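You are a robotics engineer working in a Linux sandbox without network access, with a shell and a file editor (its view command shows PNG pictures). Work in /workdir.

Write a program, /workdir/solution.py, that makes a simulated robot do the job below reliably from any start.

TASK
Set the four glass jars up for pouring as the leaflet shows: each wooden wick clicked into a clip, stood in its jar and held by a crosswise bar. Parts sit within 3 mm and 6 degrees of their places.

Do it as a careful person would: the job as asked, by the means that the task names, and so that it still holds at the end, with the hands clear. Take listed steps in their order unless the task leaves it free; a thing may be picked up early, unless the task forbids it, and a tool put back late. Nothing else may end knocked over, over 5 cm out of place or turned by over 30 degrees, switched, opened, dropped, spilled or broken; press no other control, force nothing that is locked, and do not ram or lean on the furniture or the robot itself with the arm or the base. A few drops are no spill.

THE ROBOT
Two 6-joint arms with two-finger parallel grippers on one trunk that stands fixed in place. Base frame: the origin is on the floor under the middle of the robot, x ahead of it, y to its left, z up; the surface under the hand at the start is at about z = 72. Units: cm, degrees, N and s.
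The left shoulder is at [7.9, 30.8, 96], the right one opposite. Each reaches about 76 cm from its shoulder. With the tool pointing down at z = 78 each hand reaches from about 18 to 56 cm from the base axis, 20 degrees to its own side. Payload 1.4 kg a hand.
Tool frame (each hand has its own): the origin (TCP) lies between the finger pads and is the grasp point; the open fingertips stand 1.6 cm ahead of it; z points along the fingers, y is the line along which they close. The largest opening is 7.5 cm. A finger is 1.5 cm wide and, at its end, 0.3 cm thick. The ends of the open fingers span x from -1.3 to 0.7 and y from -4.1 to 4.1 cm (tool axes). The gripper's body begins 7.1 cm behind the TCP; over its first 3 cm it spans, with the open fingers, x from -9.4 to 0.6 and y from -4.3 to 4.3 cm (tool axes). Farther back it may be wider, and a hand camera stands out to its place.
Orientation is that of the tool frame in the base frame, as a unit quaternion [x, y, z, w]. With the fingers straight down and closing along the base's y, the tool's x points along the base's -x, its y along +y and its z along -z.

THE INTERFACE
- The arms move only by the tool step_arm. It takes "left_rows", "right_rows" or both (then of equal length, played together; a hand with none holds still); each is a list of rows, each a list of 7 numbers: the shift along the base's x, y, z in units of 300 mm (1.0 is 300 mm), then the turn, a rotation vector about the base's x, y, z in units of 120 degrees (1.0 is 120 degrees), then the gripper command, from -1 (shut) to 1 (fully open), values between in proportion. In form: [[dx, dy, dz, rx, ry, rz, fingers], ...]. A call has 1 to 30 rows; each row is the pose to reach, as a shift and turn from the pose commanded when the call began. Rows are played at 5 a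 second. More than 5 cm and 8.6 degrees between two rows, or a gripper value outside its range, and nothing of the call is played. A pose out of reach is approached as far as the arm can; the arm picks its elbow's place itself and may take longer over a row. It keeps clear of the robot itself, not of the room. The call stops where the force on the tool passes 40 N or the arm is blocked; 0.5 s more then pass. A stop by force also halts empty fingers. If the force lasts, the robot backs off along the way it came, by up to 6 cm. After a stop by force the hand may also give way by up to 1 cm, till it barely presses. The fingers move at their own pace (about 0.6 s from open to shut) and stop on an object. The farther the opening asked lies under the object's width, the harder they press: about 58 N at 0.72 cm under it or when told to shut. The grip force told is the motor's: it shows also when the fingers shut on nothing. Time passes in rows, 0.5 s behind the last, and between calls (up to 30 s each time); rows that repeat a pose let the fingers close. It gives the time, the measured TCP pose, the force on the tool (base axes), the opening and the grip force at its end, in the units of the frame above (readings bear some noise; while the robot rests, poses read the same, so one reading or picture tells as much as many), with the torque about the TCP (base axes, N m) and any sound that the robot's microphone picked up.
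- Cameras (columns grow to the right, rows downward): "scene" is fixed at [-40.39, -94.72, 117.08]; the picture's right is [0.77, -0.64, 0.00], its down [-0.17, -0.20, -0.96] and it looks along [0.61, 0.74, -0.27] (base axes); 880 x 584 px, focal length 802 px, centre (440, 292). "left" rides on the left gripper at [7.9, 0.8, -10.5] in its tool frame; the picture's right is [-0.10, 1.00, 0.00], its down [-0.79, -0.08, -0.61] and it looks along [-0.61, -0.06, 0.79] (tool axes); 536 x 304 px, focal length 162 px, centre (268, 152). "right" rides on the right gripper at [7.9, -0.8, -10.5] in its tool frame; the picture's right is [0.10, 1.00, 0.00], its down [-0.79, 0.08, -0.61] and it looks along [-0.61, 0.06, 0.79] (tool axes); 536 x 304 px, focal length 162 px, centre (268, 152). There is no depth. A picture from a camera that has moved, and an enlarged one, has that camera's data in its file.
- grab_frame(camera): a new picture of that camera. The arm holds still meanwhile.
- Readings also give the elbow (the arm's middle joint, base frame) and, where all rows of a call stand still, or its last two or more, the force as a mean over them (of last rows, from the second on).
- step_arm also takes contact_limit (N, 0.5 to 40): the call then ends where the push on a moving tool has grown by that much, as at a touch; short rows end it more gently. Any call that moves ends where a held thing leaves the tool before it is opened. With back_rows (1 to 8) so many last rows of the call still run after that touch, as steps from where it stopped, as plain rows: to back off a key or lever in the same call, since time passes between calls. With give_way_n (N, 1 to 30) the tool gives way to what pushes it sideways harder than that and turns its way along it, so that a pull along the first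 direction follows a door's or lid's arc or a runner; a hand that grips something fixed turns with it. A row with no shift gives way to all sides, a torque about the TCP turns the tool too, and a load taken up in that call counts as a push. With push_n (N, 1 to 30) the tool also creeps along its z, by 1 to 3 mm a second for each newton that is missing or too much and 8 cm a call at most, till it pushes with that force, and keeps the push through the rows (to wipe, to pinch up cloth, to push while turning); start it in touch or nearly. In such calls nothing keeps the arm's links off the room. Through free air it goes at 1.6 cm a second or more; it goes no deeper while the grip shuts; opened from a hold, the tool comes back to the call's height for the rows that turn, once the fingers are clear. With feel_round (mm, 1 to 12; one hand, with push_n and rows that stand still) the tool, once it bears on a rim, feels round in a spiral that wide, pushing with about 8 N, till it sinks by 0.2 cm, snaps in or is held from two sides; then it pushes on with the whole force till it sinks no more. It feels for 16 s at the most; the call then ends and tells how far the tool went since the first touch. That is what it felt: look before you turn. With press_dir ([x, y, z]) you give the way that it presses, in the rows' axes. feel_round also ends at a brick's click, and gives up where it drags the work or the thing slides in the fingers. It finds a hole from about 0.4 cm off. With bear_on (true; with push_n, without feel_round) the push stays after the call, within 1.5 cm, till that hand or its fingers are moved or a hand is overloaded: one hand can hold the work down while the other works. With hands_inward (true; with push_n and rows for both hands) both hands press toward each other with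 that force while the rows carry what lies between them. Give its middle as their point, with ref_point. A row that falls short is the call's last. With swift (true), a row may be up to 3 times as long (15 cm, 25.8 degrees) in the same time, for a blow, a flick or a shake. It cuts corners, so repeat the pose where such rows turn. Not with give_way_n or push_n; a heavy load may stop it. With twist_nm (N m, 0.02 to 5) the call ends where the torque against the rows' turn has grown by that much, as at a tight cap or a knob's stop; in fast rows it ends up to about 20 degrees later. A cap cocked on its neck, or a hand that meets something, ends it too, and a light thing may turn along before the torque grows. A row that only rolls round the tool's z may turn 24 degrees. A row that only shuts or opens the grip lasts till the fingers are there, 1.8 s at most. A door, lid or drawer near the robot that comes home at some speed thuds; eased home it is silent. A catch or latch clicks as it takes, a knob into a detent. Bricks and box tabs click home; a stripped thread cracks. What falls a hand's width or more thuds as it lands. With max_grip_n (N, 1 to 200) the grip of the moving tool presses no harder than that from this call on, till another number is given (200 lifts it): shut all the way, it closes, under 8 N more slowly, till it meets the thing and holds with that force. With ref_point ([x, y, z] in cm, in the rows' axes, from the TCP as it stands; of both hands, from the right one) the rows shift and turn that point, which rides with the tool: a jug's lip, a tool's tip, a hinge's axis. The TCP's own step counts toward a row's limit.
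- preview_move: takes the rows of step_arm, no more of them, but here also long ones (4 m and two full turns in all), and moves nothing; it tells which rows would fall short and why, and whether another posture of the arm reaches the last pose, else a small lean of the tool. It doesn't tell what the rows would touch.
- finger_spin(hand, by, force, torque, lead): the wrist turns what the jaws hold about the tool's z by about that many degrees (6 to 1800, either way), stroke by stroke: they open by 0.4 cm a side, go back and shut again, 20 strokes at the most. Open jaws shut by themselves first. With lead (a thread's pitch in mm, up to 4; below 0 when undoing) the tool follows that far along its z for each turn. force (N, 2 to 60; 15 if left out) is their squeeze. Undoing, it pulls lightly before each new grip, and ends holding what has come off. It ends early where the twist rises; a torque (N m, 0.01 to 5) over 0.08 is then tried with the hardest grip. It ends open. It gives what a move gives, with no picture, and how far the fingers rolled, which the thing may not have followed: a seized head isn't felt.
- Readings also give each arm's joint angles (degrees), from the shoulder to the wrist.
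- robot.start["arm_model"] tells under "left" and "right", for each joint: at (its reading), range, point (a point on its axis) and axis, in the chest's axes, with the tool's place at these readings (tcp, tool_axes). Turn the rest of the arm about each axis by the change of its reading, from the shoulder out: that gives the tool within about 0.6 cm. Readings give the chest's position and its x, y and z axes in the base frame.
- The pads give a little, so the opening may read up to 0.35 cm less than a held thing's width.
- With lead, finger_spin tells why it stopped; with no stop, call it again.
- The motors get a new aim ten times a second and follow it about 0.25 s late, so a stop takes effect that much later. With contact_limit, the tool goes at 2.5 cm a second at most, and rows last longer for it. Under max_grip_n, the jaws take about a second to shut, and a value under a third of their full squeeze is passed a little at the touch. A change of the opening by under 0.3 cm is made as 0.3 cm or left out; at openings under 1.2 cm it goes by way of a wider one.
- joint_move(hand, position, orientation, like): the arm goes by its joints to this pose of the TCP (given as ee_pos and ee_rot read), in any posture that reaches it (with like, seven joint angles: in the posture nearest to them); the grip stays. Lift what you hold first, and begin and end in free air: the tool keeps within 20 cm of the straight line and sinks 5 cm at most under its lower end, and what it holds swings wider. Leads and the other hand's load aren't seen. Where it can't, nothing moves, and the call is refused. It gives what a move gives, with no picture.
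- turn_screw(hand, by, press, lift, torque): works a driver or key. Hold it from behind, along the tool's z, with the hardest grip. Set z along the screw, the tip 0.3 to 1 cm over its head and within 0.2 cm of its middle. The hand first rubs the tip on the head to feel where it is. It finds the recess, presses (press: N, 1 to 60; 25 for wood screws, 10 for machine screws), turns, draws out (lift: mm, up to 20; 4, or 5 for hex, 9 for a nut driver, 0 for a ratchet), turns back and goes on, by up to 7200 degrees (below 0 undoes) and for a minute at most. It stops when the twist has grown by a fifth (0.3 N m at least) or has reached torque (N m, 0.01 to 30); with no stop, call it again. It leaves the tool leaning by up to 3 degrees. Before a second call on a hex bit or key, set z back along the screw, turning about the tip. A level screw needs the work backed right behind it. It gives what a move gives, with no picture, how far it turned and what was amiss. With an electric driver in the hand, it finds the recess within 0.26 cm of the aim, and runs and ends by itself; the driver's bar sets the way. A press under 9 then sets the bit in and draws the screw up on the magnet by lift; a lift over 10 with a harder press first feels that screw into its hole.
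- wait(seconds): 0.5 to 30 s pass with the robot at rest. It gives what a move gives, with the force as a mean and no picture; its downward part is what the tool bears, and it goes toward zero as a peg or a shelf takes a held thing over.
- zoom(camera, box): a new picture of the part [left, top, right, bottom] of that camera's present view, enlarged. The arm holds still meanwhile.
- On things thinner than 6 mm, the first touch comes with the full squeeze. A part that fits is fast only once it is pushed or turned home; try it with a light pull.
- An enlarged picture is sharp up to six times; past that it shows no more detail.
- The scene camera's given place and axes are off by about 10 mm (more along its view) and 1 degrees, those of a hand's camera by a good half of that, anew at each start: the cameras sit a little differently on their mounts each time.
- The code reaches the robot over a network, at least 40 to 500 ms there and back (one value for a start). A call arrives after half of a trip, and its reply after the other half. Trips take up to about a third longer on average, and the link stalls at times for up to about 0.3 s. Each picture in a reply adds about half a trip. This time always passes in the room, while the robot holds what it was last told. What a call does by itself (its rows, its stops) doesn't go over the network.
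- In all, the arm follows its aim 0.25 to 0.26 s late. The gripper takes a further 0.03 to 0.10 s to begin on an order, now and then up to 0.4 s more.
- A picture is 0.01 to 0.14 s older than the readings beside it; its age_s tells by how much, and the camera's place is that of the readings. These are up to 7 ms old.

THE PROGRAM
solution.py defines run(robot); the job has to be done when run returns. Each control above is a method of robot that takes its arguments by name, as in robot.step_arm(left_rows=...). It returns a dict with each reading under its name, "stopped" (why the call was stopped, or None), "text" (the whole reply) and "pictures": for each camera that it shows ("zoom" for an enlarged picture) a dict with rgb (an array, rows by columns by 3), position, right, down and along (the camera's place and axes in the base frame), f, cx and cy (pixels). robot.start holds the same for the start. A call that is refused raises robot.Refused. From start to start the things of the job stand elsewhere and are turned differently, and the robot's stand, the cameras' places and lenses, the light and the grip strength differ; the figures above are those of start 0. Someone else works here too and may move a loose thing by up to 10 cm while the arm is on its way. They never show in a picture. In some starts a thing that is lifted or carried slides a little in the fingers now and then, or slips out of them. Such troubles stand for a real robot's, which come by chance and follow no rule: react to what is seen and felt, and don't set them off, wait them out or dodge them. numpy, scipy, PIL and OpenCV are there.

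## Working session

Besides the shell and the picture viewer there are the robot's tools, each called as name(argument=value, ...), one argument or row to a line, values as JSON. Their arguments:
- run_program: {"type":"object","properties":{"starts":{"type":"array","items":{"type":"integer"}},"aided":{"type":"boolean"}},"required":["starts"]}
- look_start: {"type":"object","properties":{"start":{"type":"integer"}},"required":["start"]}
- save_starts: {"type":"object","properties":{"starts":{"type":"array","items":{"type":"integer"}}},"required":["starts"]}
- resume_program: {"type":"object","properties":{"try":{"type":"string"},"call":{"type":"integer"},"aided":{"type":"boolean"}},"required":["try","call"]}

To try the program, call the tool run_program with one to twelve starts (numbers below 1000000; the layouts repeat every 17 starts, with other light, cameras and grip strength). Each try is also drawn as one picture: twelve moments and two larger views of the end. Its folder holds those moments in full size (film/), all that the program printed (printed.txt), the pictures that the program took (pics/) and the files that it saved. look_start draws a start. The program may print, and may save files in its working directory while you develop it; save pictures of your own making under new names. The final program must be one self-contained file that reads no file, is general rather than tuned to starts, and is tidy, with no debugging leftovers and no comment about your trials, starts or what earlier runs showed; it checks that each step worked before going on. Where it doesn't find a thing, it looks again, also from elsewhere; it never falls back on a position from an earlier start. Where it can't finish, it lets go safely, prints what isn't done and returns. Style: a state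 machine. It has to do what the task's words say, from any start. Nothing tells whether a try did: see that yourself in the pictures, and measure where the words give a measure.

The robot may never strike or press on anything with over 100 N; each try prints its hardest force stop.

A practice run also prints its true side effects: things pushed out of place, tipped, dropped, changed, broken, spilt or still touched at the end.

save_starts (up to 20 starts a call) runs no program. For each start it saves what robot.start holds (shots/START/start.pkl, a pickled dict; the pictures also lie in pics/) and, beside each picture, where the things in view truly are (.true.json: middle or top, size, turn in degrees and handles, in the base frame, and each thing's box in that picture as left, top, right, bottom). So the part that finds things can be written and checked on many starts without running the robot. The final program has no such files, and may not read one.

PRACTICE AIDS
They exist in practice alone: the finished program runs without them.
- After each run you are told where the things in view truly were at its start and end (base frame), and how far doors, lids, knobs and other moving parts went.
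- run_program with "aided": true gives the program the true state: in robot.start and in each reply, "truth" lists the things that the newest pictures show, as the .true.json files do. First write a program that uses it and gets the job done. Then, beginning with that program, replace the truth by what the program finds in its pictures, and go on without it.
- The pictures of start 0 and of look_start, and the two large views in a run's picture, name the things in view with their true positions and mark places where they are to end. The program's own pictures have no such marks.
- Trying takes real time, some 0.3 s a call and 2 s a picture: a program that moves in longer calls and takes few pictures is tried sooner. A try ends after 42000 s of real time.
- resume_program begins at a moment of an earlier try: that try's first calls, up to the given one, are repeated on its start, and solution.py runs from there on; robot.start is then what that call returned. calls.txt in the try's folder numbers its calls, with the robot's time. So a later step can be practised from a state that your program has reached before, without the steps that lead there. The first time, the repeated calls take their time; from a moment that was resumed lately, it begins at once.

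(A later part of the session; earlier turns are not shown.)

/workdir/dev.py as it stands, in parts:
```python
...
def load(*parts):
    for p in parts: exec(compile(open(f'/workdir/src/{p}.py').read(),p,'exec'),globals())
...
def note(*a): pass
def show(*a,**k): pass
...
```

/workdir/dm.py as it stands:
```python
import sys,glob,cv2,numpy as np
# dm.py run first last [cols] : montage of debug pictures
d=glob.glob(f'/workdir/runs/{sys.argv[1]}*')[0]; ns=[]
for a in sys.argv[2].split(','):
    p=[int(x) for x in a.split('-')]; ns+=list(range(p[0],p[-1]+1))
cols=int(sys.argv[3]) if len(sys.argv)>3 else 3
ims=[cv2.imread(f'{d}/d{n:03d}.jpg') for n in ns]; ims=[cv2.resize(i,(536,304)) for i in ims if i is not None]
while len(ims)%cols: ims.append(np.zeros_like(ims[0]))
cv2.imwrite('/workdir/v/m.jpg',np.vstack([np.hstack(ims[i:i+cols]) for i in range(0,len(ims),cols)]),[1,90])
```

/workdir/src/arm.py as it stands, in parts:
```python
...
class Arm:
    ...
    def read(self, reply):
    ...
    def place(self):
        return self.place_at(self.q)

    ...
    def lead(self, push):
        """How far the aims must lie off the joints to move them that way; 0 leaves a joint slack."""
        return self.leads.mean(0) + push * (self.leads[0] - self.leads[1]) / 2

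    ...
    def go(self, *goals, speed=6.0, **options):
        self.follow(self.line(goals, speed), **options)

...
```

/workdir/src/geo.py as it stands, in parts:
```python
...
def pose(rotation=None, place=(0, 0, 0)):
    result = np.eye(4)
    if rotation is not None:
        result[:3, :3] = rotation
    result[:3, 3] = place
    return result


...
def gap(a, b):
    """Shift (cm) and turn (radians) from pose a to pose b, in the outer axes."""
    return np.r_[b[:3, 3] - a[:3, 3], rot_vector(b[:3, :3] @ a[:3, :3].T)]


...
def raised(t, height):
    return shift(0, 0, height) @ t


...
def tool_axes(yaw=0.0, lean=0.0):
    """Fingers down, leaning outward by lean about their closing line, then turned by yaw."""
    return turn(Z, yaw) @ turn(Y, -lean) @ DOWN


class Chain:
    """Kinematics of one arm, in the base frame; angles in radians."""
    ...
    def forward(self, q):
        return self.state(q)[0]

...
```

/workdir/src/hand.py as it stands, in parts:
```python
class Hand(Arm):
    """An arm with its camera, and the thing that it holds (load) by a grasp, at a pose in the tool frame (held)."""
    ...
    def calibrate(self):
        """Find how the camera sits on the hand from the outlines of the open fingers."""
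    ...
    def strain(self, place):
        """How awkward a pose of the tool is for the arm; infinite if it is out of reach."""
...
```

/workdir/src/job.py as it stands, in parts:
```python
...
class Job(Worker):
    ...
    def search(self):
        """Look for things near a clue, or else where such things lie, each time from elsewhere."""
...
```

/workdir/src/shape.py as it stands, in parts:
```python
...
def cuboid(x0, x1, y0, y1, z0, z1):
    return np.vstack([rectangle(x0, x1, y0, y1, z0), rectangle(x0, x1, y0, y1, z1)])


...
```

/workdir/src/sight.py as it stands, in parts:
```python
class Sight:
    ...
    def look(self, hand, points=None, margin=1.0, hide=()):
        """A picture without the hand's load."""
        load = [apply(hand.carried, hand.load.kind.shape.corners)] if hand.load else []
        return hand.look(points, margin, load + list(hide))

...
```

View /workdir/v/m.jpg

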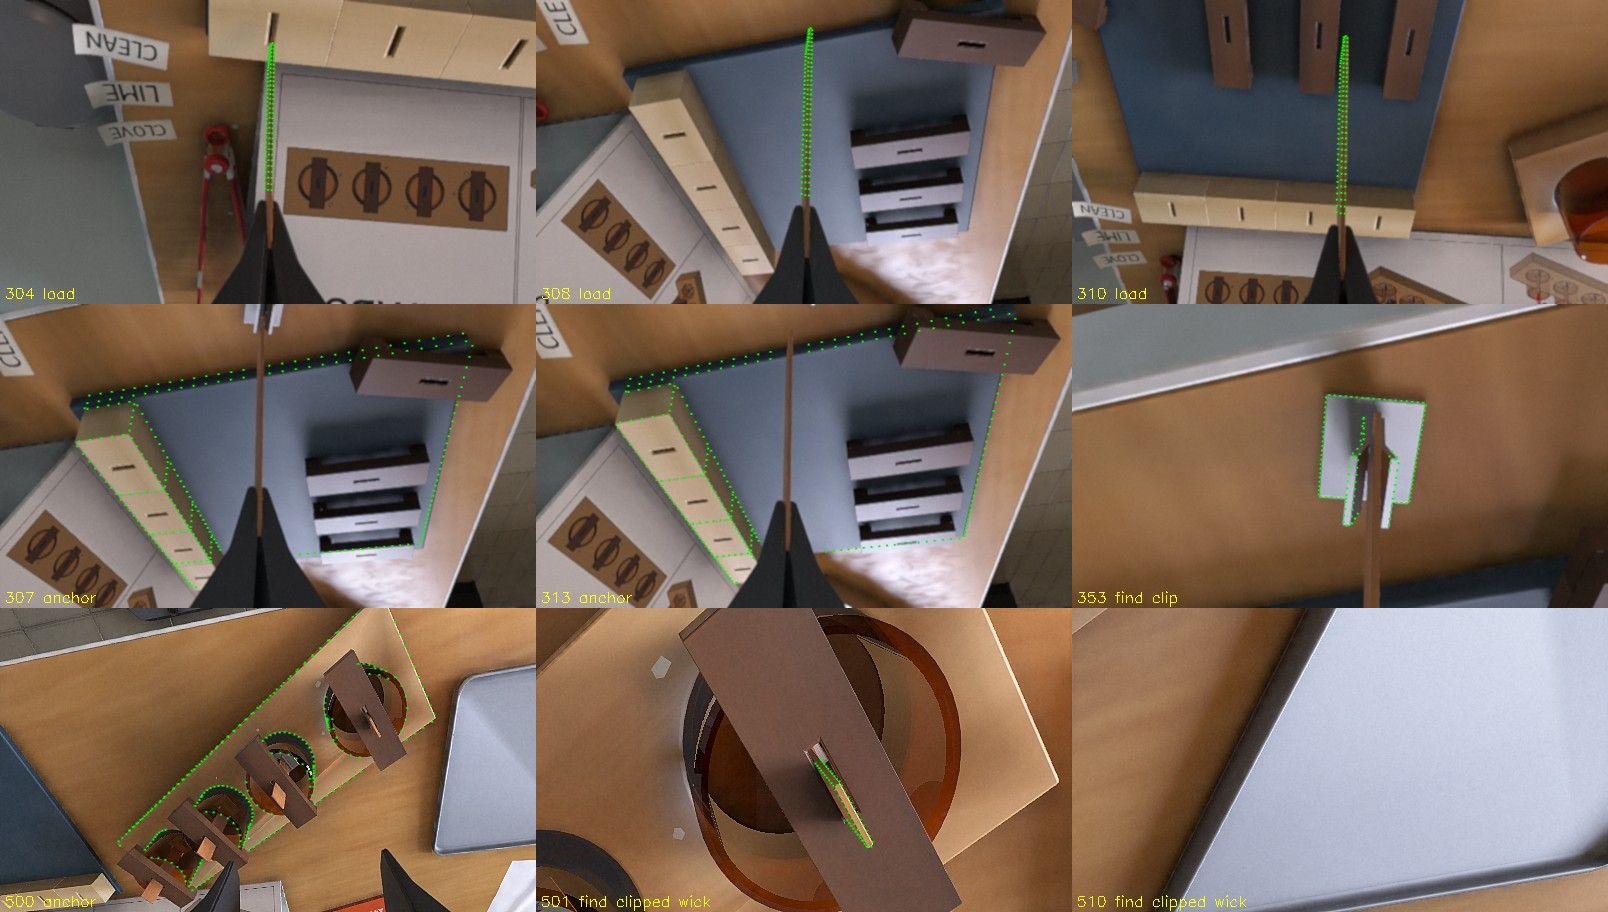

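```bash
cd /workdir && sed -n '105,135p' runs/024_start38/dbg.txt | grep -v "flatten" | cut -c1-170; grep -n "scan jar\|find jar\|chosen" runs/024_start38/dbg.txt | awk -F: '$1>125 && $1<400' | cut -c1-150 | head -40; sed -n '205,232p' runs/024_start43/dbg.txt | cut -c1-170; grep -n "scan jar" runs/024_start43/dbg.txt | awk -F: '$1>220' | cut -c1-150 | head
```

```text
[39 c66] travel left [ 43.02  33.88  82.38 -12.65 -15.52 -40.11] height 82.38 q [ -9.  24. 112.  32.  74. -48.]
[39 c67]   miss [-0.03  0.27 -0.27  0.77  0.3   0.55] [ 1.  1.  1. -1. -1. -1.] [-0.26  0.04 -0.08] [ 0.8 -0.4 -1.2]
[40 c68] find jar 0.81 134 [ 0.46 -0.11  0.01 -0.17 -0.92 -0.  ] at [43.53 33.76 72.28 -0.22 -1.46  0.  ]
[40 c69]   miss [-0.02 -0.52 -0.25 -0.17 -0.12 -0.27] [ 1. -1.  1. -1. -1. -1.] [0.37 0.05 0.43] [-2.1  0.1  0.2]
[41 c70] find jar 0.79 132 [-0.01  0.06 -0.    0.05 -0.13 -0.  ] at [43.26 33.86 72.4   0.05 -0.13 -0.  ]
[41 c71]   miss [-0.04 -0.21  0.23 -0.01  0.1   0.04] [-1.  1.  1. -1.  1.  1.] [-0.1   0.04  0.04] [ 0.2  0.6 -0.5]
[42 c72] find jar 0.76 132 [-0.01  0.    0.04  0.3   0.3   0.  ] at [43.25 33.86 72.44  0.36  0.17  0.  ]
[42 c72] steer 0.14 [-0.12  0.06]
[42 c72] grasp error [-0.12  0.06 -0.   -0.22 -0.26  0.1 ]
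[42 c74]   miss [ 0.09 -0.33 -0.01  0.11 -0.03  0.01] [ 0. -1. -1.  1.  0.  0.] [ 0.06 -0.06  0.2 ] [ 1.9  0.5 -0.6]
[42 c74] == deliver 81.2
[43 c75] load jar 0.44 98 [-0.1   0.1  -0.35  0.62  0.72  0.01] in hand [ 0.15  0.01  0.31 -0.01  1.3  -0.  ] width 5.51
[43 c75] seating 0.01
[43 c75] == install 81.2
[43 c75] travel left [ 44.6    4.42  81.53  -9.84 -17.32 -29.6 ] height 81.94 q [34. 39. 91. 30. 90.  3.]
[43 c76] REPLY step_arm stopped in row 12 (left hand): the held thing left the tool; the commanded pose is now the measured one ['stopped in row 12 (left hand): the held 
[43 c76] TROUBLE the left arm stopped: stopped in row 12 (left hand): the held thing left the tool; the commanded pose is now the measured one
[43 c76] == recover 85.3
[43 c79]   miss [ 0.03 -0.09  0.11 -0.26  0.04 -0.  ] [ 0. -1. -1.  1.  0.  0.] [ 0.05 -0.03  0.02] [-0.3  0.4 -0.6]
[43 c79] == resume 90.0
[43 c79] == search 90.0
[43 c79] travel left [39.08 15.68 93.7   0.   -9.95  0.  ] height 87.02 q [22. 18. 93. 60. 93. 21.]
[43 c80]   miss [ 0.06 -0.42  0.42 -0.56 -0.13 -0.4 ] [ 1. -1. -1.  1.  1.  1.] [ 0.02 -0.06  0.06] [ 0.6  0.1 -0.5]
[44 c81] anchor left jig 0.79 362 [-1.09  0.07 -0.16 -0.36 -1.34  0.01] fix [ 1.06 -0.47  0.24 -0.63  1.12  1.01]
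[45 c82] find jar 0.26 78 [-1.35  0.3  -0.11  0.96  0.07 -0.  ] at [46.1  20.82 72.92  0.96  0.07 -9.6 ]
[46 c83] find jar 0.24 77 [-1.2   0.92 -0.13  0.16  0.03 -0.  ] at [44.88 13.36 72.9   0.16  0.03 -9.6 ]
[47 c84] find jar 0.24 76 [-0.38 -1.26  0.12 -0.02 -0.26  0.  ] at [44.34  3.09 73.15 -0.02 -0.26 -9.6 ]
[52 c89] survey centre [43.25 16.54 72.  ]
[53 c89] == resume 92.5
[53 c89] == choose 92.5
[53 c89] chosen 2 left jar 1.54 [44.75 42.33 72.29 -0.01 -0.57  0.  ] lean 20.0
129:[45 c82] find jar 0.26 78 [-1.35  0.3  -0.11  0.96  0.07 -0.  ] at [46.1  20.82 72.92  0.96  0.07 -9.6 ]
130:[46 c83] find jar 0.24 77 [-1.2   0.92 -0.13  0.16  0.03 -0.  ] at [44.88 13.36 72.9   0.16  0.03 -9.6 ]
131:[47 c84] find jar 0.24 76 [-0.38 -1.26  0.12 -0.02 -0.26  0.  ] at [44.34  3.09 73.15 -0.02 -0.26 -9.6 ]
135:[53 c89] chosen 2 left jar 1.54 [44.75 42.33 72.29 -0.01 -0.57  0.  ] lean 20.0
139:[54 c91] find jar 0.79 134 [-1.39  0.55 -0.08  1.37  0.09  0.01] at [43.36 42.87 72.21  1.36 -0.48  0.  ]
141:[55 c93] find jar 0.8 135 [-0.05 -0.01  0.02  0.03 -0.42  0.  ] at [43.22 42.62 72.42  0.03 -0.42  0.01]
143:[56 c95] find jar 0.77 134 [ 0.   -0.04  0.05  0.03  0.36  0.  ] at [43.23 42.58 72.47  0.05 -0.05  0.01]
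169:[65 c114] find jar 0.87 79 [-0.03  0.08 -0.07  0.31  0.28 -0.  ] at [ 44.63   4.35  73.03   0.02   0.42 -49.76]
177:[71 c121] scan jar 0.85 [52.8  42.62 72.41  0.08 -0.63 -0.  ]
180:[72 c121] chosen 1 left jar 1.25 [52.8  42.62 72.41  0.08 -0.63 -0.  ] lean 20.0
184:[73 c123] find jar 0.83 132 [-0.27  0.82  0.    0.67 -0.48  0.01] at [52.53 43.44 72.41  0.75 -1.11 -0.  ]
186:[74 c125] find jar 0.81 134 [-0.06 -0.    0.    0.15  0.07  0.  ] at [52.28 43.31 72.4   0.15  0.07  0.  ]
188:[75 c127] find jar 0.82 128 [ 0.03 -0.08 -0.01 -0.02  0.26  0.  ] at [52.31 43.22 72.39  0.13  0.33  0.  ]
233:[87 c162] find jar 0.84 80 [-0.09 -0.03 -0.02  0.37  0.39 -0.  ] at [46.02 12.49 73.02  0.26  0.33 -9.34]
255:[107 c183] scan jar 0.58 [44.67  4.33 72.95  0.05  0.49  0.  ]
256:[107 c183] scan jar 0.57 [44.01 -4.35 72.39 -1.93 -1.57  0.03]
277:[124 c200] find jar 0.26 77 [-1.29 -0.39 -0.17 -0.01  0.43 -0.  ] at [46.16 20.14 72.86 -0.01  0.43 -9.6 ]
279:[129 c205] scan jar 0.58 [44.67  4.33 72.99 -0.    0.05  0.  ]
280:[129 c205] scan jar 0.58 [46.22 12.56 72.86  0.09 -0.3   0.  ]
288:[136 c212] scan jar 0.58 [38.25 27.91 73.87  1.05 -1.62 -0.01]
291:[137 c212] chosen 0 left jar 0.86 [38.25 27.91 73.87  1.05 -1.62 -0.01] lean 12.0
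295:[138 c214] find jar 0.36 135 [ 0.31 -0.71 -0.1   0.78 -0.15  0.02] at [38.57 27.2  73.77  1.82 -1.77 -0.02]
304:[140 c220] find jar 0.25 77 [-0.69  1.33  0.09 -0.14 -0.32 -0.  ] at [46.76 21.86 73.12 -0.14 -0.32 -9.6 ]
306:[145 c225] scan jar 0.62 [45.64  2.6  71.76 -1.73  0.39 -0.01]
307:[145 c225] scan jar 0.59 [47.12 11.43 71.89 -1.13 -1.    0.01]
314:[148 c228] find jar 0.27 76 [-1.1   1.05  0.1   0.33 -0.26  0.  ] at [46.35 21.58 73.13  0.33 -0.26 -9.6 ]
316:[153 c233] scan jar 0.59 [46.23 12.52 72.88  0.03 -0.44 -0.  ]
317:[153 c233] scan jar 0.58 [44.72  4.32 72.97  0.06 -0.22  0.  ]
318:[153 c233] scan jar 0.57 [43.39 -3.79 72.96  0.34  0.45  0.  ]
339:[170 c250] find jar 0.31 55 [-1.15 -1.06  0.02 -0.32 -0.2  -0.  ] at [46.3  19.47 73.05 -0.32 -0.2  -9.6 ]
341:[175 c255] scan jar 0.62 [46.12 12.47 72.96 -0.23 -0.1   0.  ]
342:[175 c255] scan jar 0.56 [43.41 -3.83 72.98 -0.42 -0.21  0.  ]
364:[196 c276] scan jar 0.61 [45.55  4.24 72.06  0.5  -0.48 -0.  ]
365:[196 c276] scan jar 0.58 [43.92 -4.48 72.3  -1.25 -0.42  0.  ]
366:[196 c276] scan jar 0.57 [46.28 12.53 72.9   0.12 -1.13 -0.  ]
376:[204 c283] chosen 1 right wick 5.87 [ 51.33 -16.96  72.8    0.     0.    -6.55] lean 20.0
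[76 c134]   miss [-0.07  0.05 -0.76  0.69 -0.2  -0.01] [ 1.  1. -1.  1. -1.  1.] [0.1  0.06 0.28] [0.8 1.2 0.3]
[77 c135] find jar 0.75 132 [-0.03 -0.01  0.05 -0.09  0.33  0.  ] at [45.01 54.5  72.45 -0.09  0.33 -0.  ]
[77 c136]   miss [-0.06 -0.32 -0.07  0.    0.08 -0.06] [ 1.  1.  1. -1.  1.  0.] [0.08 0.14 0.28] [-3.7 -1.9 -0.4]
[78 c137] find jar 0.76 127 [ 0.12 -0.01 -0.    0.12 -0.28 -0.  ] at [45.13 54.49 72.45  0.03  0.04 -0.  ]
[78 c137] steer 0.16 [-0.01  0.16]
[78 c137] grasp error [-0.01  0.16  0.28  0.17  0.    0.01]
[78 c139]   miss [-0.1   1.12 -0.03 -0.08 -0.06 -0.02] [ 0. -1. -1.  1.  0.  0.] [-0.25 -0.08 -0.86] [ 3.2  3.6 -2.7]
[78 c139] == deliver 171.0
[79 c140] load jar 0.77 97 [ 0.01 -0.01  0.   -0.1  -0.06  0.  ] in hand [ 0.1  -0.01  0.27  0.12  0.03 -0.02] width 5.52
[79 c140] seating 0.01
[79 c140] == install 171.0
[79 c140] travel left [ 41.17  29.67  81.81  -1.24 -11.88  -6.53] height 82.67 q [ -1.  24. 113.  27.  87.  -8.]
[79 c141] REPLY step_arm stopped in row 9 (left hand): the held thing left the tool; the commanded pose is now the measured one ['stopped in row 9 (left hand): the held t
[79 c141] TROUBLE the left arm stopped: stopped in row 9 (left hand): the held thing left the tool; the commanded pose is now the measured one
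[79 c141] == recover 174.4
[79 c144]   miss [ 0.13 -0.   -0.22  0.05 -0.02  0.12] [ 0. -1. -1.  1.  0.  0.] [ 0.13 -0.07  0.1 ] [ 0.6  0.8 -0.4]
[79 c144] == resume 179.2
[79 c144] == search 179.2
[79 c144] travel left [42.63 42.19 93.73  0.    0.    0.  ] height 87.1 q [-17.  34.  68.  74.  88. -18.]
[79 c145]   miss [ 0.13 -0.51  0.01 -0.03 -0.22 -0.08] [ 1.  1. -1.  1.  1. -1.] [ 0.07 -0.13  0.33] [-4.  -0.4 -2.5]
[80 c146] anchor left jig 0.65 357 [ 0.21  0.45  0.64  0.48 -0.29 -0.11] fix [-0.95 -0.36 -0.25  3.85  1.71  0.89]
[81 c147] find jar 0.2 78 [-0.01  0.07  0.14 -0.08  0.14 -0.  ] at [41.12 29.75 73.17 -0.08  0.14 -6.5 ]
[86 c152] survey centre [42.54 42.86 72.  ]
[87 c152] == resume 181.3
[87 c152] == choose 181.3
[87 c152] == search 181.3
[87 c152] travel left [36.91 14.81 90.82  0.    0.    0.  ] height 90.82 q [22. 25. 91. 61. 88. 21.]
[87 c153]   miss [ 0.33  0.64  0.18 -0.27 -0.64 -0.27] [ 1.  1. -1. -1. -1.  1.] [-0.2  -0.31 -0.43] [ 3.3 -2.2 -0.7]
235:[93 c159] scan jar 0.59 [39.29 13.34 72.96 -0.26 -0.54  0.  ]
258:[115 c181] scan jar 0.63 [40.13 21.54 72.8  -0.5   1.1  -0.  ]
259:[115 c181] scan jar 0.62 [39.15 13.44 72.88  0.77  1.37  0.01]
283:[138 c204] scan jar 0.61 [40.12 21.54 72.77 -0.08  1.47 -0.  ]
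284:[138 c204] scan jar 0.6 [39.25 13.38 72.86  0.53  0.6   0.  ]
307:[160 c226] scan jar 0.6 [40.33 21.56 72.88  0.28 -1.18 -0.  ]
```

```bash
cd /workdir && python3 dm.py 024_start38 43,44,52,136,138,134 3; cp v/m.jpg v/a.jpg; python3 dm.py 024_start43 80,82-86 3; python3 -c "
import cv2,numpy as np
cv2.imwrite('v/m.jpg',np.vstack([cv2.imread('v/a.jpg'),cv2.imread('v/m.jpg')]))"; python3 -c "
import json;d=json.load(open('shots/4/pics/000_scene.true.json')) if __import__('os').path.exists('shots/4/pics/000_scene.true.json') else None
print(d)" | cut -c1-2500; ls shots/4 shots/4/pics
```

```text
{'time_s': 0.0, 'things': [{'name': 'pouring jig', 'centre': [45.7, 9.1, 73.4], 'size': [34.4, 10.0, 2.8], 'yaw': -96.0, 'tilt': 0, 'foot_top_z': [72.0, 74.8], 'box': [288, 234, 457, 405]}, {'name': 'glass jar', 'centre': [43.1, 42.9, 75.8], 'size': [5.6, 5.6, 6.8], 'yaw': 101.0, 'tilt': 0, 'foot_top_z': [72.4, 79.2], 'box': [246, 452, 292, 504]}, {'name': 'wick clip', 'centre': [48.8, -14.5, 73.4], 'size': [2.2, 1.8, 1.3], 'yaw': 108.0, 'tilt': 0, 'foot_top_z': [72.8, 74.1], 'box': [424, 211, 435, 224]}, {'name': 'centring bar', 'centre': [34.4, -13.7, 73.2], 'size': [7.6, 2.2, 1.6], 'yaw': -16.0, 'tilt': 7, 'foot_top_z': [72.0, 74.5], 'box': [476, 232, 515, 269]}, {'name': 'glass jar', 'centre': [41.9, 34.4, 75.8], 'size': [5.6, 5.6, 6.8], 'yaw': -90.0, 'tilt': 0, 'foot_top_z': [72.4, 79.2], 'box': [287, 411, 330, 462]}, {'name': 'wick clip', 'centre': [46.7, -20.9, 73.4], 'size': [2.2, 1.8, 1.3], 'yaw': -3.0, 'tilt': 0, 'foot_top_z': [72.8, 74.1], 'box': [448, 193, 463, 206]}, {'name': 'centring bar', 'centre': [38.5, -20.4, 73.6], 'size': [7.6, 2.2, 1.6], 'yaw': -3.0, 'tilt': 0, 'foot_top_z': [72.8, 74.4], 'box': [472, 202, 513, 231]}, {'name': 'glass jar', 'centre': [51.1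, 34.4, 75.8], 'size': [5.6, 5.6, 6.8], 'yaw': -90.0, 'tilt': 0, 'foot_top_z': [72.4, 79.2], 'box': [263, 413, 282, 435]}, {'name': 'wick clip', 'centre': [46.4, -26.3, 73.4], 'size': [2.2, 1.8, 1.3], 'yaw': -3.0, 'tilt': 0, 'foot_top_z': [72.8, 74.1], 'box': [463, 176, 477, 188]}, {'name': 'centring bar', 'centre': [38.1, -25.8, 73.6], 'size': [7.6, 2.2, 1.6], 'yaw': -3.0, 'tilt': 0, 'foot_top_z': [72.8, 74.4], 'box': [487, 184, 527, 212]}, {'name': 'glass jar', 'centre': [51.1, 43.6, 75.8], 'size': [5.6, 5.6, 6.8], 'yaw': -90.0, 'tilt': 0, 'foot_top_z': [72.4, 79.2], 'box': [201, 433, 246, 483]}, {'name': 'wick clip', 'centre': [47.0, -32.7, 73.4], 'size': [2.2, 1.8, 1.3], 'yaw': 31.0, 'tilt': 0, 'foot_top_z': [72.8, 74.1], 'box': [478, 155, 489, 165]}, {'name': 'centring bar', 'centre': [40.4, -34.6, 73.2], 'size': [7.6, 2.2, 1.6], 'yaw': 138.0, 'tilt': 7, 'foot_top_z': [72.0, 74.5], 'box': [505, 150, 530, 182]}, {'name': 'wooden wick', 'centre': [53.1, -15.7, 77.5], 'size': [1.3, 0.1, 9.5], 'yaw': -3.0, 'tilt': 1, 'foot_top_z': [72.8, 82.3], 'box': [409, 171, 417, 200]}, {'name': 'wooden wick', 'centre': [52.7, -21.3, 77.5], 'size': [1.3, 0.1, 9.5], 'yaw': -3.0, 'tilt': 1, 'foot_top_z': [72.8, 82.3], 'box': [426, 152, 433, 181]}, {'name': 'wooden wick', 'centre': [52.4, -26.5, 77.
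shots/4:
pics
start.pkl

shots/4/pics:
000_left.json
000_left.png
000_left.true.json
000_right.json
000_right.png
000_right.true.json
000_scene.json
000_scene.png
000_scene.true.json
```

View /workdir/v/m.jpg

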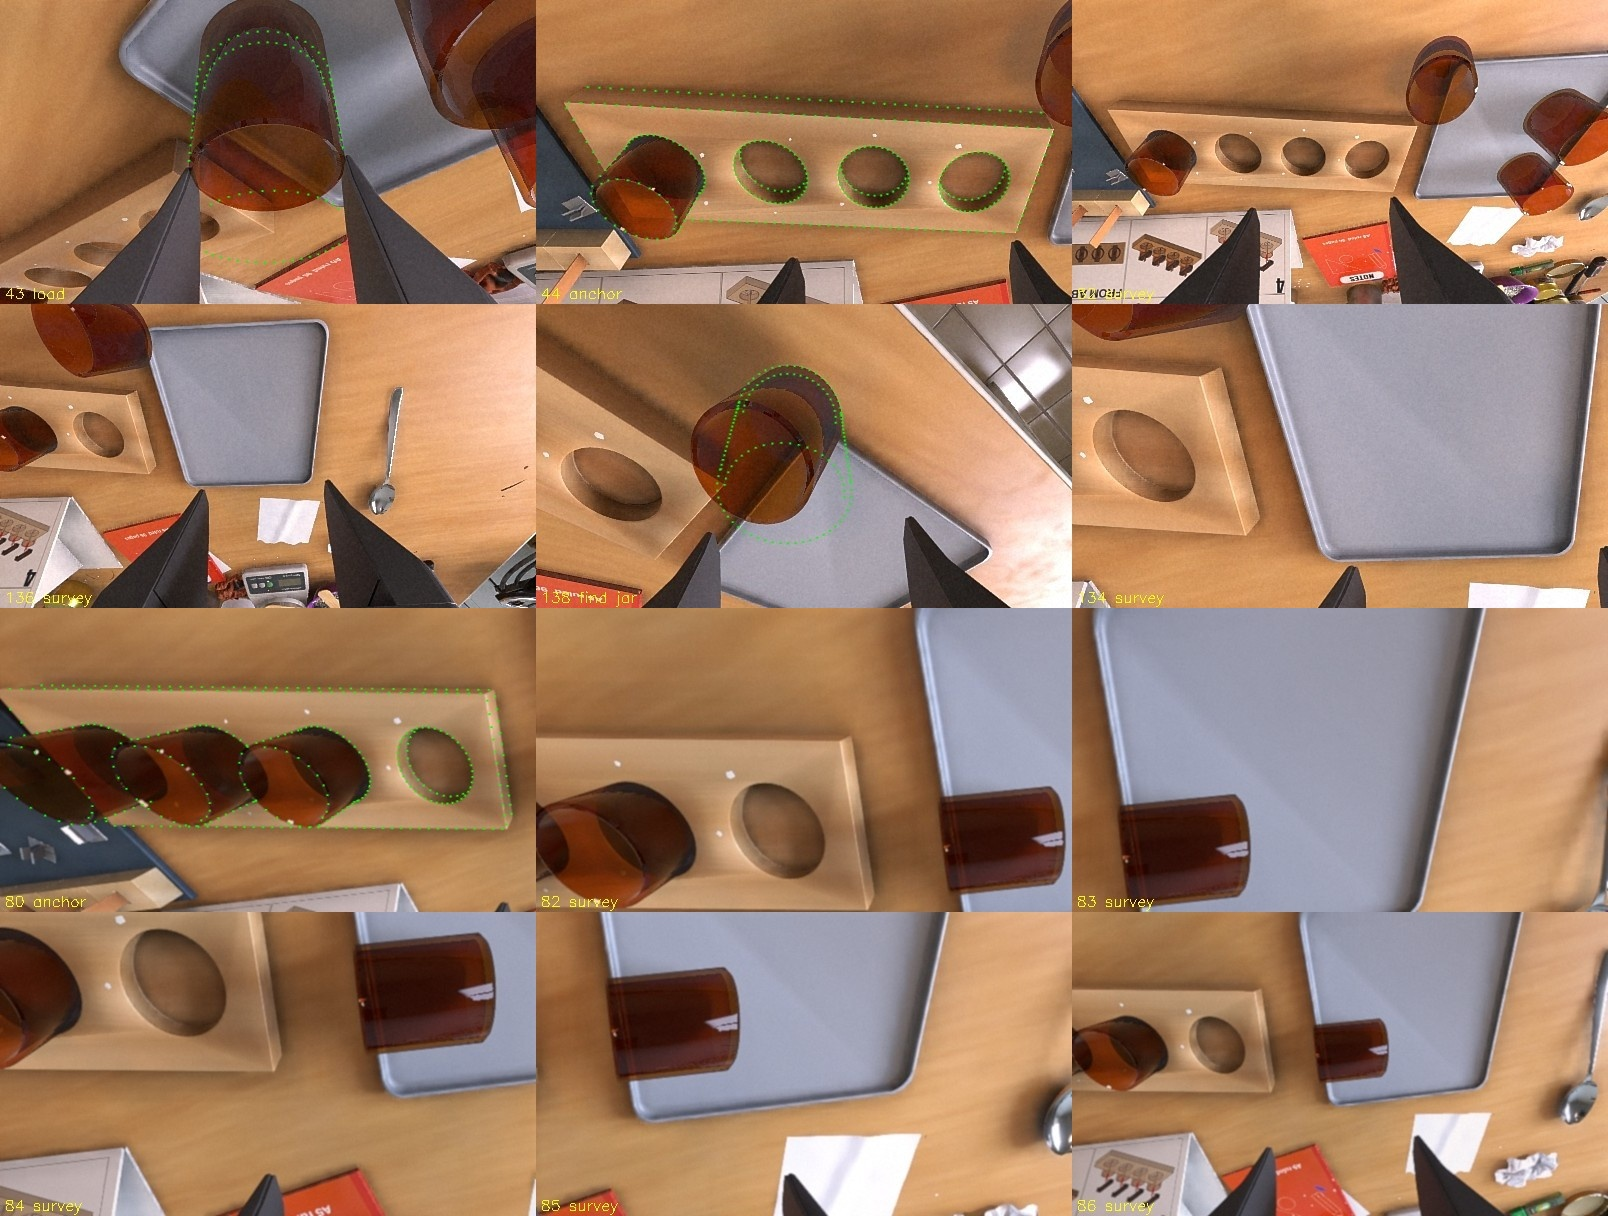

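View /workdir/runs/024_start37/film/05_666s.png

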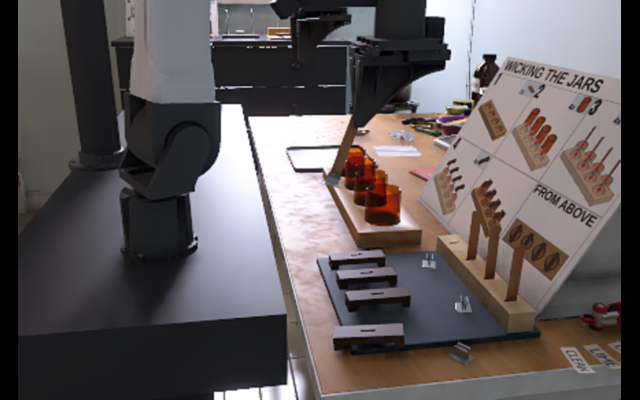

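```bash
cd /workdir && cat build.sh src/t_kin.py
```

```text
#!/bin/bash
# ./build.sh [extra parts]  : debug build;   ./build.sh final : stripped build
cd /workdir; P="geo arm view shape models hand scene sight job"
if [ "$1" = final ]; then for p in $P; do grep -v '#D$' src/$p.py; done > solution.py
else for p in $P dbg "$@"; do cat src/$p.py; done > solution.py; fi
python3 -m py_compile solution.py

def run(robot):
    th=robot.start['truth']; rng=np.random.default_rng(1); rec=[]
    get=lambda n:[t for t in th if n in t['name']]
    w=get('wooden wick'); kit=pose(None,[w[0]['centre'][0],max(t['centre'][1] for t in w)-8.1,72])
    j=get('jig')[0]; jig=pose(turn(Z,j['yaw']),np.r_[j['centre'][:2],72]); JIG=Jig()
    for side,sh,T in (('right',KIT,kit),('left',JIG,jig)):
        h=Hand(robot,side); mid=apply(T,(-9,0,0) if sh is KIT else (0,0,0))
        h.go(pose(tool_axes(0,5),mid+(-3,0,22)),speed=25); h.calibrate()
        est=T; n=0
        while n<22:
            g=pose(tool_axes(rng.uniform(-45,45),rng.uniform(0,35)),mid+(rng.uniform(-3,8),rng.uniform(-12,12),rng.uniform(13,22))) if n else h.place
            q,left=h.chain.solve(g,h.q)
            if left>.01: continue
            n+=1; h.go(g,speed=20)
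            v=h.look(apply(est,sh.corners),1.5)
            f=locate([v],sh,est,(2,2,1.5,3,3,3) if n>1 else (3,3,2,5,5,5),2.5,(-5,-2.5,0,2.5,5),6); f=track([v],sh,f.place,(2,2,2,5,5,5),(3,2,2))
            show(side,v,(sh,f.place),keep=False); note(side,f.score,f.count,np.degrees(h.q),deg(gap(est,f.place)))
            rec.append((side,h.q,h.tool,inverse(f.place)@h.place,f.score,f.scatter,T,h.miss))
            if f.score>.55: est=h.level(f.place,72)
        h.go(pose(tool_axes(0,5),(30,-35 if side=='right' else 35,96)),speed=25)
    pickle.dump(dict(rec=rec,start={k:robot.start[k] for k in ('arm_model','chest axes','chest position')}),open('rec.pkl','wb'))
```

```bash
cd /workdir && cat > src/t_body.py <<'EOF'

def run(robot):
    import re
    spy=robot
    h=Hand(robot,'right'); l=Hand(robot,'left')
    h.go(pose(tool_axes(0,10),(36,-25,92)),speed=20)
    def rows(hand,goals):
        o=hand.chain.forward(hand.aim_q)
        return [np.r_[gap(o,g)/np.repeat([30,math.radians(120)],3),1].tolist() for g in goals]
    first=True
    for y,yaw in ((-15,0),(-5,0),(12,0),(-15,60),(-5,90)):
      for lean in (0,20,35,50):
        for z in (74,82,90):
            goals=[pose(tool_axes(yaw,lean),(x,y,z)) for x in np.arange(42,13,-1.0)]
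            r=robot.preview_move(right_rows=rows(h,goals))
            if first: note(r['text']); first=False
            m=re.search(r'row (\d+): ([^;]*)',r['text'])
            note('y',y,'yaw',yaw,'lean',lean,'z',z,(43-int(m[1]),m[2]) if m else r['text'][:150])
    # joint_move as resync
    for k in range(4):
        goal=pose(tool_axes(10*k,10),(38,-25+4*k,88))
        h.go(goal,speed=12)
        q0=h.q.copy(); aim=h.chain.forward(h.aim_q)
        like=np.zeros(7); like[Chain.USED]=np.degrees(h.q)
        r=robot.joint_move(hand='right',position=aim[:3,3].tolist(),orientation=Rotation.from_matrix(aim[:3,:3]).as_quat().tolist(),like=like.tolist())
        h.read(r); note('joint_move',r['clock'],np.degrees(h.q-q0),np.degrees(h.q-h.aim_q),[l for l in r['text'].split('\n') if not l.startswith(('left','right','chest'))])
        h.go(raised(goal,3),speed=8,free=False); h.go(raised(goal,0),speed=8,free=False)
    # provoke a shortfall and resync
    try: h.go(pose(tool_axes(0,30),(24,-10,76)),speed=10,free=False)
    except Trouble as t: note(t)
    h.aim_q=h.q+h.lead(0); aim=h.chain.forward(h.aim_q); q0=h.q.copy()
    like=np.zeros(7); like[Chain.USED]=np.degrees(h.q)
    try:
        r=robot.joint_move(hand='right',position=aim[:3,3].tolist(),orientation=Rotation.from_matrix(aim[:3,:3]).as_quat().tolist(),like=like.tolist())
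        h.read(r); note('joint_move',r['clock'],np.degrees(h.q-q0),[l for l in r['text'].split('\n') if not l.startswith(('left','right','chest'))])
    except robot.Refused as t: note('refused',t)
    for k in range(3):
        goal=pose(tool_axes(10*k,10),(38,-25+4*k,88)); h.go(goal,speed=12,free=False)
EOF
./build.sh t_body
```

```text
(no output)
```

run_program(
  starts=[0],
)

```text
start 0: the program ran to its end; ended at 43 s after 82 calls; force stops 0; side effects: none; picture: runs/025_start0/film.png
truly, at the start (base frame, cm): pouring jig middle [44.3, 13.1, 73.4], turned -95.0 degrees; glass jar middle [36.9, 48.6, 75.8], turned -90.0 degrees; wick clip middle [43.0, -11.4, 73.4], turned 0.0 degrees; centring bar middle [27.7, -6.7, 72.8], turned 89.0 degrees; glass jar middle [36.9, 39.4, 75.8], turned -90.0 degrees; wick clip middle [43.0, -16.8, 73.4], turned 0.0 degrees; centring bar middle [34.7, -16.8, 73.6], turned 0.0 degrees; glass jar middle [46.1, 39.4, 75.8], turned -90.0 degrees; wick clip middle [43.0, -22.2, 73.4], turned 0.0 degrees; centring bar middle [34.7, -22.2, 73.6], turned 0.0 degrees; glass jar middle [46.1, 48.6, 75.8], turned -90.0 degrees; wick clip middle [43.0, -27.6, 73.4], turned 0.0 degrees; centring bar middle [35.4, -29.8, 73.6], turned 36.0 degrees; wooden wick middle [49.0, -11.3, 77.5], turned 0.0 degrees; wooden wick middle [49.0, -16.9, 77.5], turned 0.0 degrees; wooden wick middle [49.0, -22.1, 77.5], turned 0.0 degrees
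truly, at the end (base frame, cm): pouring jig middle [44.3, 13.1, 73.4], turned -95.0 degrees; glass jar middle [36.9, 48.6, 75.8], turned -90.0 degrees; wick clip middle [43.0, -11.4, 73.4], turned 0.0 degrees; centring bar middle [27.7, -6.7, 72.8], turned 89.0 degrees; glass jar middle [36.9, 39.4, 75.8], turned -90.0 degrees; wick clip middle [43.0, -16.8, 73.4], turned 0.0 degrees; centring bar middle [34.7, -16.8, 73.6], turned 0.0 degrees; glass jar middle [46.1, 39.4, 75.8], turned -90.0 degrees; wick clip middle [43.0, -22.2, 73.4], turned 0.0 degrees; centring bar middle [34.7, -22.2, 73.6], turned 0.0 degrees; glass jar middle [46.1, 48.6, 75.8], turned -90.0 degrees; wick clip middle [43.0, -27.6, 73.4], turned 0.0 degrees; centring bar middle [35.4, -29.8, 73.6], turned 36.0 degrees; wooden wick middle [49.0, -11.3, 77.5], turned 0.0 degrees; wooden wick middle [49.0, -16.9, 77.5], turned 0.0 degrees; wooden wick middle [49.0, -22.1, 77.5], turned 0.0 degrees
```

```bash
cd /workdir && cut -c1-260 runs/025_start0/dbg.txt | sed 's/^\[0 c0\] //'
```

```text
  miss [ 0.02 -0.7  -0.2   0.69 -0.35 -0.41] [ 1. -1.  1. -1.  1.  1.] [-0.16  0.06  0.44] [2.1 1.6 1. ]
right hand would fall short: row 18, 19, 20, 21, 22, 23, 24, 25, 26, 27, 28, 29 (row 18: the arm would meet the robot's body; short by 1.2 cm and 0.0 degrees; no clear posture reaches the last pose from here; it does with the tool turned by [0.0, 30.0, 
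y -15 yaw 0 lean 0 z 74 (25, "the arm would meet the robot's body")
y -15 yaw 0 lean 0 z 82 (16, "the arm would meet the robot's body")
y -15 yaw 0 lean 0 z 90 every row is in reach
y -15 yaw 0 lean 20 z 74 (29, "the arm would meet the robot's body")
y -15 yaw 0 lean 20 z 82 (18, "the arm would meet the robot's body")
y -15 yaw 0 lean 20 z 90 every row is in reach
y -15 yaw 0 lean 35 z 74 (31, "the arm would meet the robot's body")
y -15 yaw 0 lean 35 z 82 (30, "the arm would meet the robot's body")
y -15 yaw 0 lean 35 z 90 every row is in reach
y -15 yaw 0 lean 50 z 74 (28, "the arm would meet the robot's body")
y -15 yaw 0 lean 50 z 82 (32, "the arm would meet the robot's body")
y -15 yaw 0 lean 50 z 90 every row is in reach
y -5 yaw 0 lean 0 z 74 (25, "the arm would meet the robot's body")
y -5 yaw 0 lean 0 z 82 (16, "the arm would meet the robot's body")
y -5 yaw 0 lean 0 z 90 every row is in reach
y -5 yaw 0 lean 20 z 74 (29, "the arm would meet the robot's body")
y -5 yaw 0 lean 20 z 82 (18, "the arm would meet the robot's body")
y -5 yaw 0 lean 20 z 90 every row is in reach
y -5 yaw 0 lean 35 z 74 (31, "the arm would meet the robot's body")
y -5 yaw 0 lean 35 z 82 (30, "the arm would meet the robot's body")
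y -5 yaw 0 lean 35 z 90 every row is in reach
y -5 yaw 0 lean 50 z 74 (28, "the arm would meet the robot's body")
y -5 yaw 0 lean 50 z 82 (32, "the arm would meet the robot's body")
y -5 yaw 0 lean 50 z 90 every row is in reach
y 12 yaw 0 lean 0 z 74 (42, "the arm can't take that pose from this posture")
y 12 yaw 0 lean 0 z 82 (42, 'joint 4 at its end (1 is at the shoulder)')
y 12 yaw 0 lean 0 z 90 (42, 'joint 4 at its end (1 is at the shoulder)')
y 12 yaw 0 lean 20 z 74 (29, "the arm would meet the robot's body")
y 12 yaw 0 lean 20 z 82 (18, "the arm would meet the robot's body")
y 12 yaw 0 lean 20 z 90 (42, "the arm can't take that pose from this posture")
y 12 yaw 0 lean 35 z 74 (31, "the arm would meet the robot's body")
y 12 yaw 0 lean 35 z 82 (30, "the arm would meet the robot's body")
y 12 yaw 0 lean 35 z 90 every row is in reach
y 12 yaw 0 lean 50 z 74 (28, "the arm would meet the robot's body")
y 12 yaw 0 lean 50 z 82 (32, "the arm would meet the robot's body")
y 12 yaw 0 lean 50 z 90 every row is in reach
y -15 yaw 60 lean 0 z 74 (21, "the arm would meet the robot's body")
y -15 yaw 60 lean 0 z 82 (21, "the arm would meet the robot's body")
y -15 yaw 60 lean 0 z 90 every row is in reach
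y -15 yaw 60 lean 20 z 74 (22, "the arm would meet the robot's body")
y -15 yaw 60 lean 20 z 82 (22, "the arm would meet the robot's body")
y -15 yaw 60 lean 20 z 90 (17, "the arm would meet the robot's body")
y -15 yaw 60 lean 35 z 74 (23, "the arm would meet the robot's body")
y -15 yaw 60 lean 35 z 82 (23, "the arm would meet the robot's body")
y -15 yaw 60 lean 35 z 90 (19, "the arm would meet the robot's body")
y -15 yaw 60 lean 50 z 74 (24, 'joint 3 at its end (1 is at the shoulder)')
y -15 yaw 60 lean 50 z 82 (24, "the arm would meet the robot's body")
y -15 yaw 60 lean 50 z 90 (18, "the arm would meet the robot's body")
y -5 yaw 90 lean 0 z 74 (22, "the arm would meet the robot's body")
y -5 yaw 90 lean 0 z 82 (21, "the arm would meet the robot's body")
y -5 yaw 90 lean 0 z 90 every row is in reach
y -5 yaw 90 lean 20 z 74 (22, "the arm would meet the robot's body")
y -5 yaw 90 lean 20 z 82 (21, "the arm would meet the robot's body")
y -5 yaw 90 lean 20 z 90 every row is in reach
y -5 yaw 90 lean 35 z 74 (22, "the arm would meet the robot's body")
y -5 yaw 90 lean 35 z 82 (22, "the arm would meet the robot's body")
y -5 yaw 90 lean 35 z 90 every row is in reach
y -5 yaw 90 lean 50 z 74 (22, "the arm would meet the robot's body")
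y -5 yaw 90 lean 50 z 82 (22, "the arm would meet the robot's body")
y -5 yaw 90 lean 50 z 90 every row is in reach
  miss [-0.1   0.   -0.04  0.27 -0.17 -0.18] [-1.  1.  1. -1.  1. -1.] [-0.09 -0.03  0.02] [ 2.1 -0.4  0.4]
joint_move 9.7 [ 0.09 -0.01 -0.    0.01  0.01 -0.01] [-0.01  0.41 -0.12  0.63 -0.31 -0.3 ] ['clock: 9.7']
  miss [-0.02 -0.53  0.45 -0.77 -0.07  0.11] [ 0. -1. -1.  1.  1.  1.] [0.13 0.04 0.09] [ 0.  -0.5 -0.6]
  miss [ 0.02 -0.3   0.55 -0.3   0.01  0.02] [ 0.  1.  1. -1.  1. -1.] [-0.15 -0.02 -0.07] [-1.5 -0.9 -1.5]
  miss [ 0.15 -0.5   0.86 -0.67  0.32  0.43] [ 1.  1. -1.  1. -1. -1.] [-0.15 -0.01 -0.08] [-2.4 -1.  -0.9]
joint_move 15.9 [-0.02 -0.01 -0.01  0.    0.01 -0.01] [ 0.1  -0.08  0.76 -0.24  0.13  0.26] ['clock: 15.9']
  miss [ 0.03 -0.8   0.49 -0.85  0.22 -0.17] [-1. -1. -1.  1. -1. -1.] [ 0.18 -0.01  0.23] [-2.9 -0.8 -1.3]
  miss [ 0.05 -0.14  0.32 -0.1   0.22  0.23] [ 0.  1.  1. -1. -1.  1.] [-0.12 -0.05 -0.06] [-2.2 -0.6 -1.2]
  miss [-0.04 -0.01  0.5  -0.72  0.04  0.31] [ 1.  1. -1.  1. -1. -1.] [ 0.02 -0.01 -0.2 ] [-1.5 -0.5 -1.3]
joint_move 22.1 [ 0.03 -0.05  0.02 -0.    0.02  0.01] [-0.    0.24  0.56 -0.42 -0.04  0.28] ['clock: 22.1']
  miss [-0.1  -0.51  0.16 -0.55  0.06 -0.1 ] [ 0. -1. -1.  1. -1. -1.] [ 0.21 -0.01  0.22] [-0.3  0.2  0.1]
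  miss [-0.15 -0.09  0.03  0.12  0.03  0.15] [ 1.  1.  1. -1. -1.  1.] [-0.02 -0.1   0.03] [-0.5  0.1 -0.4]
  miss [-0.02 -0.14  0.07 -0.1   0.06 -0.  ] [ 1.  1. -1.  1. -1. -1.] [ 0.03 -0.01  0.05] [ 0.1 -0.7 -0.7]
joint_move 28.5 [ 0.05 -0.01 -0.    0.01  0.08  0.01] [0.03 0.14 0.23 0.08 0.04 0.06] ['clock: 28.5']
  miss [ 0.02 -0.31 -0.01 -0.46  0.08  0.01] [ 0. -1. -1.  1. -1.  0.] [0.21 0.1  0.19] [ 0.6 -1.1  0.2]
  miss [-0.07 -0.27  0.54 -0.11  0.04  0.03] [ 0.  1.  1. -1. -1.  0.] [-0.17 -0.15 -0.06] [-1.2 -2.1 -1.3]
  miss [-10.78  -2.18 -12.8   16.97  -8.55 -19.04] [ 1.  1.  1. -1.  1.  1.] [ 4.12 -0.93  3.78] [ 3.6  2.7 -0.9]
joint_move 35.7 [-0.08  0.03 -0.06 -0.29  0.11  0.2 ] ['clock: 35.7']
  miss [ 0.   -0.47  0.77 -0.72  0.25 -0.21] [-1.  1. -1.  1. -1. -1.] [-0.06 -0.1  -0.07] [-3.3 -1.3 -1.2]
  miss [-0.23 -0.34  0.68 -0.57  0.05 -0.32] [ 1.  1. -1.  1. -1. -1.] [-0.05 -0.19 -0.09] [ 1.9  0.2 -0.8]
  miss [-0.01  0.09 -0.09 -0.11  0.11  0.11] [ 1.  1. -1.  1. -1. -1.] [ 0.09  0.01 -0.01] [-0.5 -1.  -0.8]
```

```bash
cd /workdir && mkdir -p old/src_ctx6a && cp src/*.py old/src_ctx6a/ && cat > src/t_ring.py <<'EOF'

def run(robot):
    s=robot.start; note(list(s.keys()))
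    if 'arm_model' not in s or not s.get('pictures') or 'left' not in s['pictures']:
        note('no model'); 
        p=robot.grab_frame(camera='left'); s['pictures']=dict(left=p['pictures']['left'])
    h=Hand(robot,'left'); h.aim_q=h.q+h.lead(0); aim=h.chain.forward(h.aim_q)
    like=np.zeros(7); like[Chain.USED]=np.degrees(h.q)
    h.read(robot.joint_move(hand='left',position=aim[:3,3].tolist(),orientation=Rotation.from_matrix(aim[:3,:3]).as_quat().tolist(),like=like.tolist()))
    h.go(pose(tool_axes(),(35,35,98)),speed=20,opening=7.5); h.calibrate()
    th=robot.grab_frame(camera='left')['truth']
    jars=[t for t in th if 'jar' in t['name']]; note(jars)
    j=max(jars,key=lambda t:t['tilt']); c=np.array(j['centre'])
    for yaw,lean,d in ((0,0,20),(0,20,12),(0,35,7),(60,20,12),(90,35,7),(90,20,20),(90,-30,9),(-90,-30,9),(-60,20,12),(-90,35,7),(-90,20,20)):
        a=tool_axes(yaw,lean); g=pose(a,c-a[:,2]*d)
        if math.isinf(h.strain(g)): note('skip',yaw,lean); continue
        h.go(raised(h.place,max(0,90-h.place[2,3])),raised(g,max(0,90-g[2,3])),g,speed=20)
        show('%d %d %d'%(yaw,lean,d),h.look(c+cuboid(-4,4,-4,4,-3,3),2.0))
EOF
./build.sh t_ring; grep -n "^7[6-9] \|^14[1-4] " runs/024_start38/calls.txt runs/024_start43/calls.txt | cut -c1-100
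```

```text
runs/024_start38/calls.txt:76:76 85.3 s step_arm
runs/024_start38/calls.txt:77:77 86.3 s step_arm
runs/024_start38/calls.txt:78:78 87.9 s step_arm
runs/024_start38/calls.txt:79:79 90.0 s step_arm
runs/024_start38/calls.txt:141:141 159.8 s step_arm
runs/024_start38/calls.txt:142:142 161.4 s step_arm
runs/024_start38/calls.txt:143:143 161.4 s zoom
runs/024_start38/calls.txt:144:144 163.1 s step_arm
runs/024_start43/calls.txt:76:76 92.5 s zoom
runs/024_start43/calls.txt:77:77 94.5 s step_arm
runs/024_start43/calls.txt:78:78 94.7 s zoom
runs/024_start43/calls.txt:79:79 96.4 s step_arm
runs/024_start43/calls.txt:141:141 174.4 s step_arm
runs/024_start43/calls.txt:142:142 175.5 s step_arm
runs/024_start43/calls.txt:143:143 177.2 s step_arm
runs/024_start43/calls.txt:144:144 179.2 s step_arm
```

resume_program(
  try="024_start43",
  call=144,
  aided=true,
)

```text
start 43: the program ran to its end; ended at 218 s after 22 calls; force stops 0; side effects: none; picture: runs/026_start43/film.png
truly, at the start (base frame, cm): pouring jig middle [39.9, 16.9, 73.4], turned -98.0 degrees; glass jar middle [36.9, 53.6, 75.8], turned -90.0 degrees; wick clip middle [43.0, -6.4, 73.4], turned 0.0 degrees; centring bar middle [34.7, -6.4, 73.6], turned 0.0 degrees; glass jar middle [36.9, 44.4, 75.8], turned -90.0 degrees; wick clip middle [44.2, -12.9, 73.4], turned -48.0 degrees; centring bar middle [31.0, -12.5, 73.2], turned 4.0 degrees; glass jar middle [46.1, 44.4, 75.8], turned -90.0 degrees; wick clip middle [43.0, -17.2, 73.4], turned 0.0 degrees; centring bar middle [34.7, -17.2, 73.6], turned 0.0 degrees; glass jar middle [46.1, 53.6, 75.8], turned -90.0 degrees; wick clip middle [36.6, -28.6, 72.6], turned -12.0 degrees; centring bar middle [28.1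, -26.4, 72.8], turned -84.0 degrees; wooden wick middle [49.0, -6.3, 77.5], turned 0.0 degrees; wooden wick middle [49.0, -11.9, 77.5], turned 0.0 degrees; wooden wick middle [49.0, -17.1, 77.5], turned 0.0 degrees
truly, at the end (base frame, cm): pouring jig middle [39.9, 16.9, 73.4], turned -98.0 degrees; glass jar middle [40.5, 21.0, 76.4], turned -157.0 degrees; wick clip middle [43.0, -6.4, 73.4], turned 0.0 degrees; centring bar middle [34.7, -6.4, 73.6], turned 0.0 degrees; glass jar middle [39.3, 12.8, 76.4], turned -76.0 degrees; wick clip middle [44.2, -12.9, 73.4], turned -48.0 degrees; centring bar middle [31.0, -12.5, 73.2], turned 4.0 degrees; glass jar middle [38.1, 4.7, 76.4], turned -137.0 degrees; wick clip middle [43.0, -17.2, 73.4], turned 0.0 degrees; centring bar middle [34.7, -17.2, 73.6], turned 0.0 degrees; glass jar middle [43.8, 42.8, 75.6], turned -90.0 degrees; wick clip middle [36.6, -28.6, 72.6], turned -12.0 degrees; centring bar middle [28.1, -26.4, 72.8], turned -84.0 degrees; wooden wick middle [49.0, -6.3, 77.5], turned 0.0 degrees; wooden wick middle [49.0, -11.9, 77.5], turned 0.0 degrees; wooden wick middle [49.0, -17.1, 77.5], turned 0.0 degrees
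```

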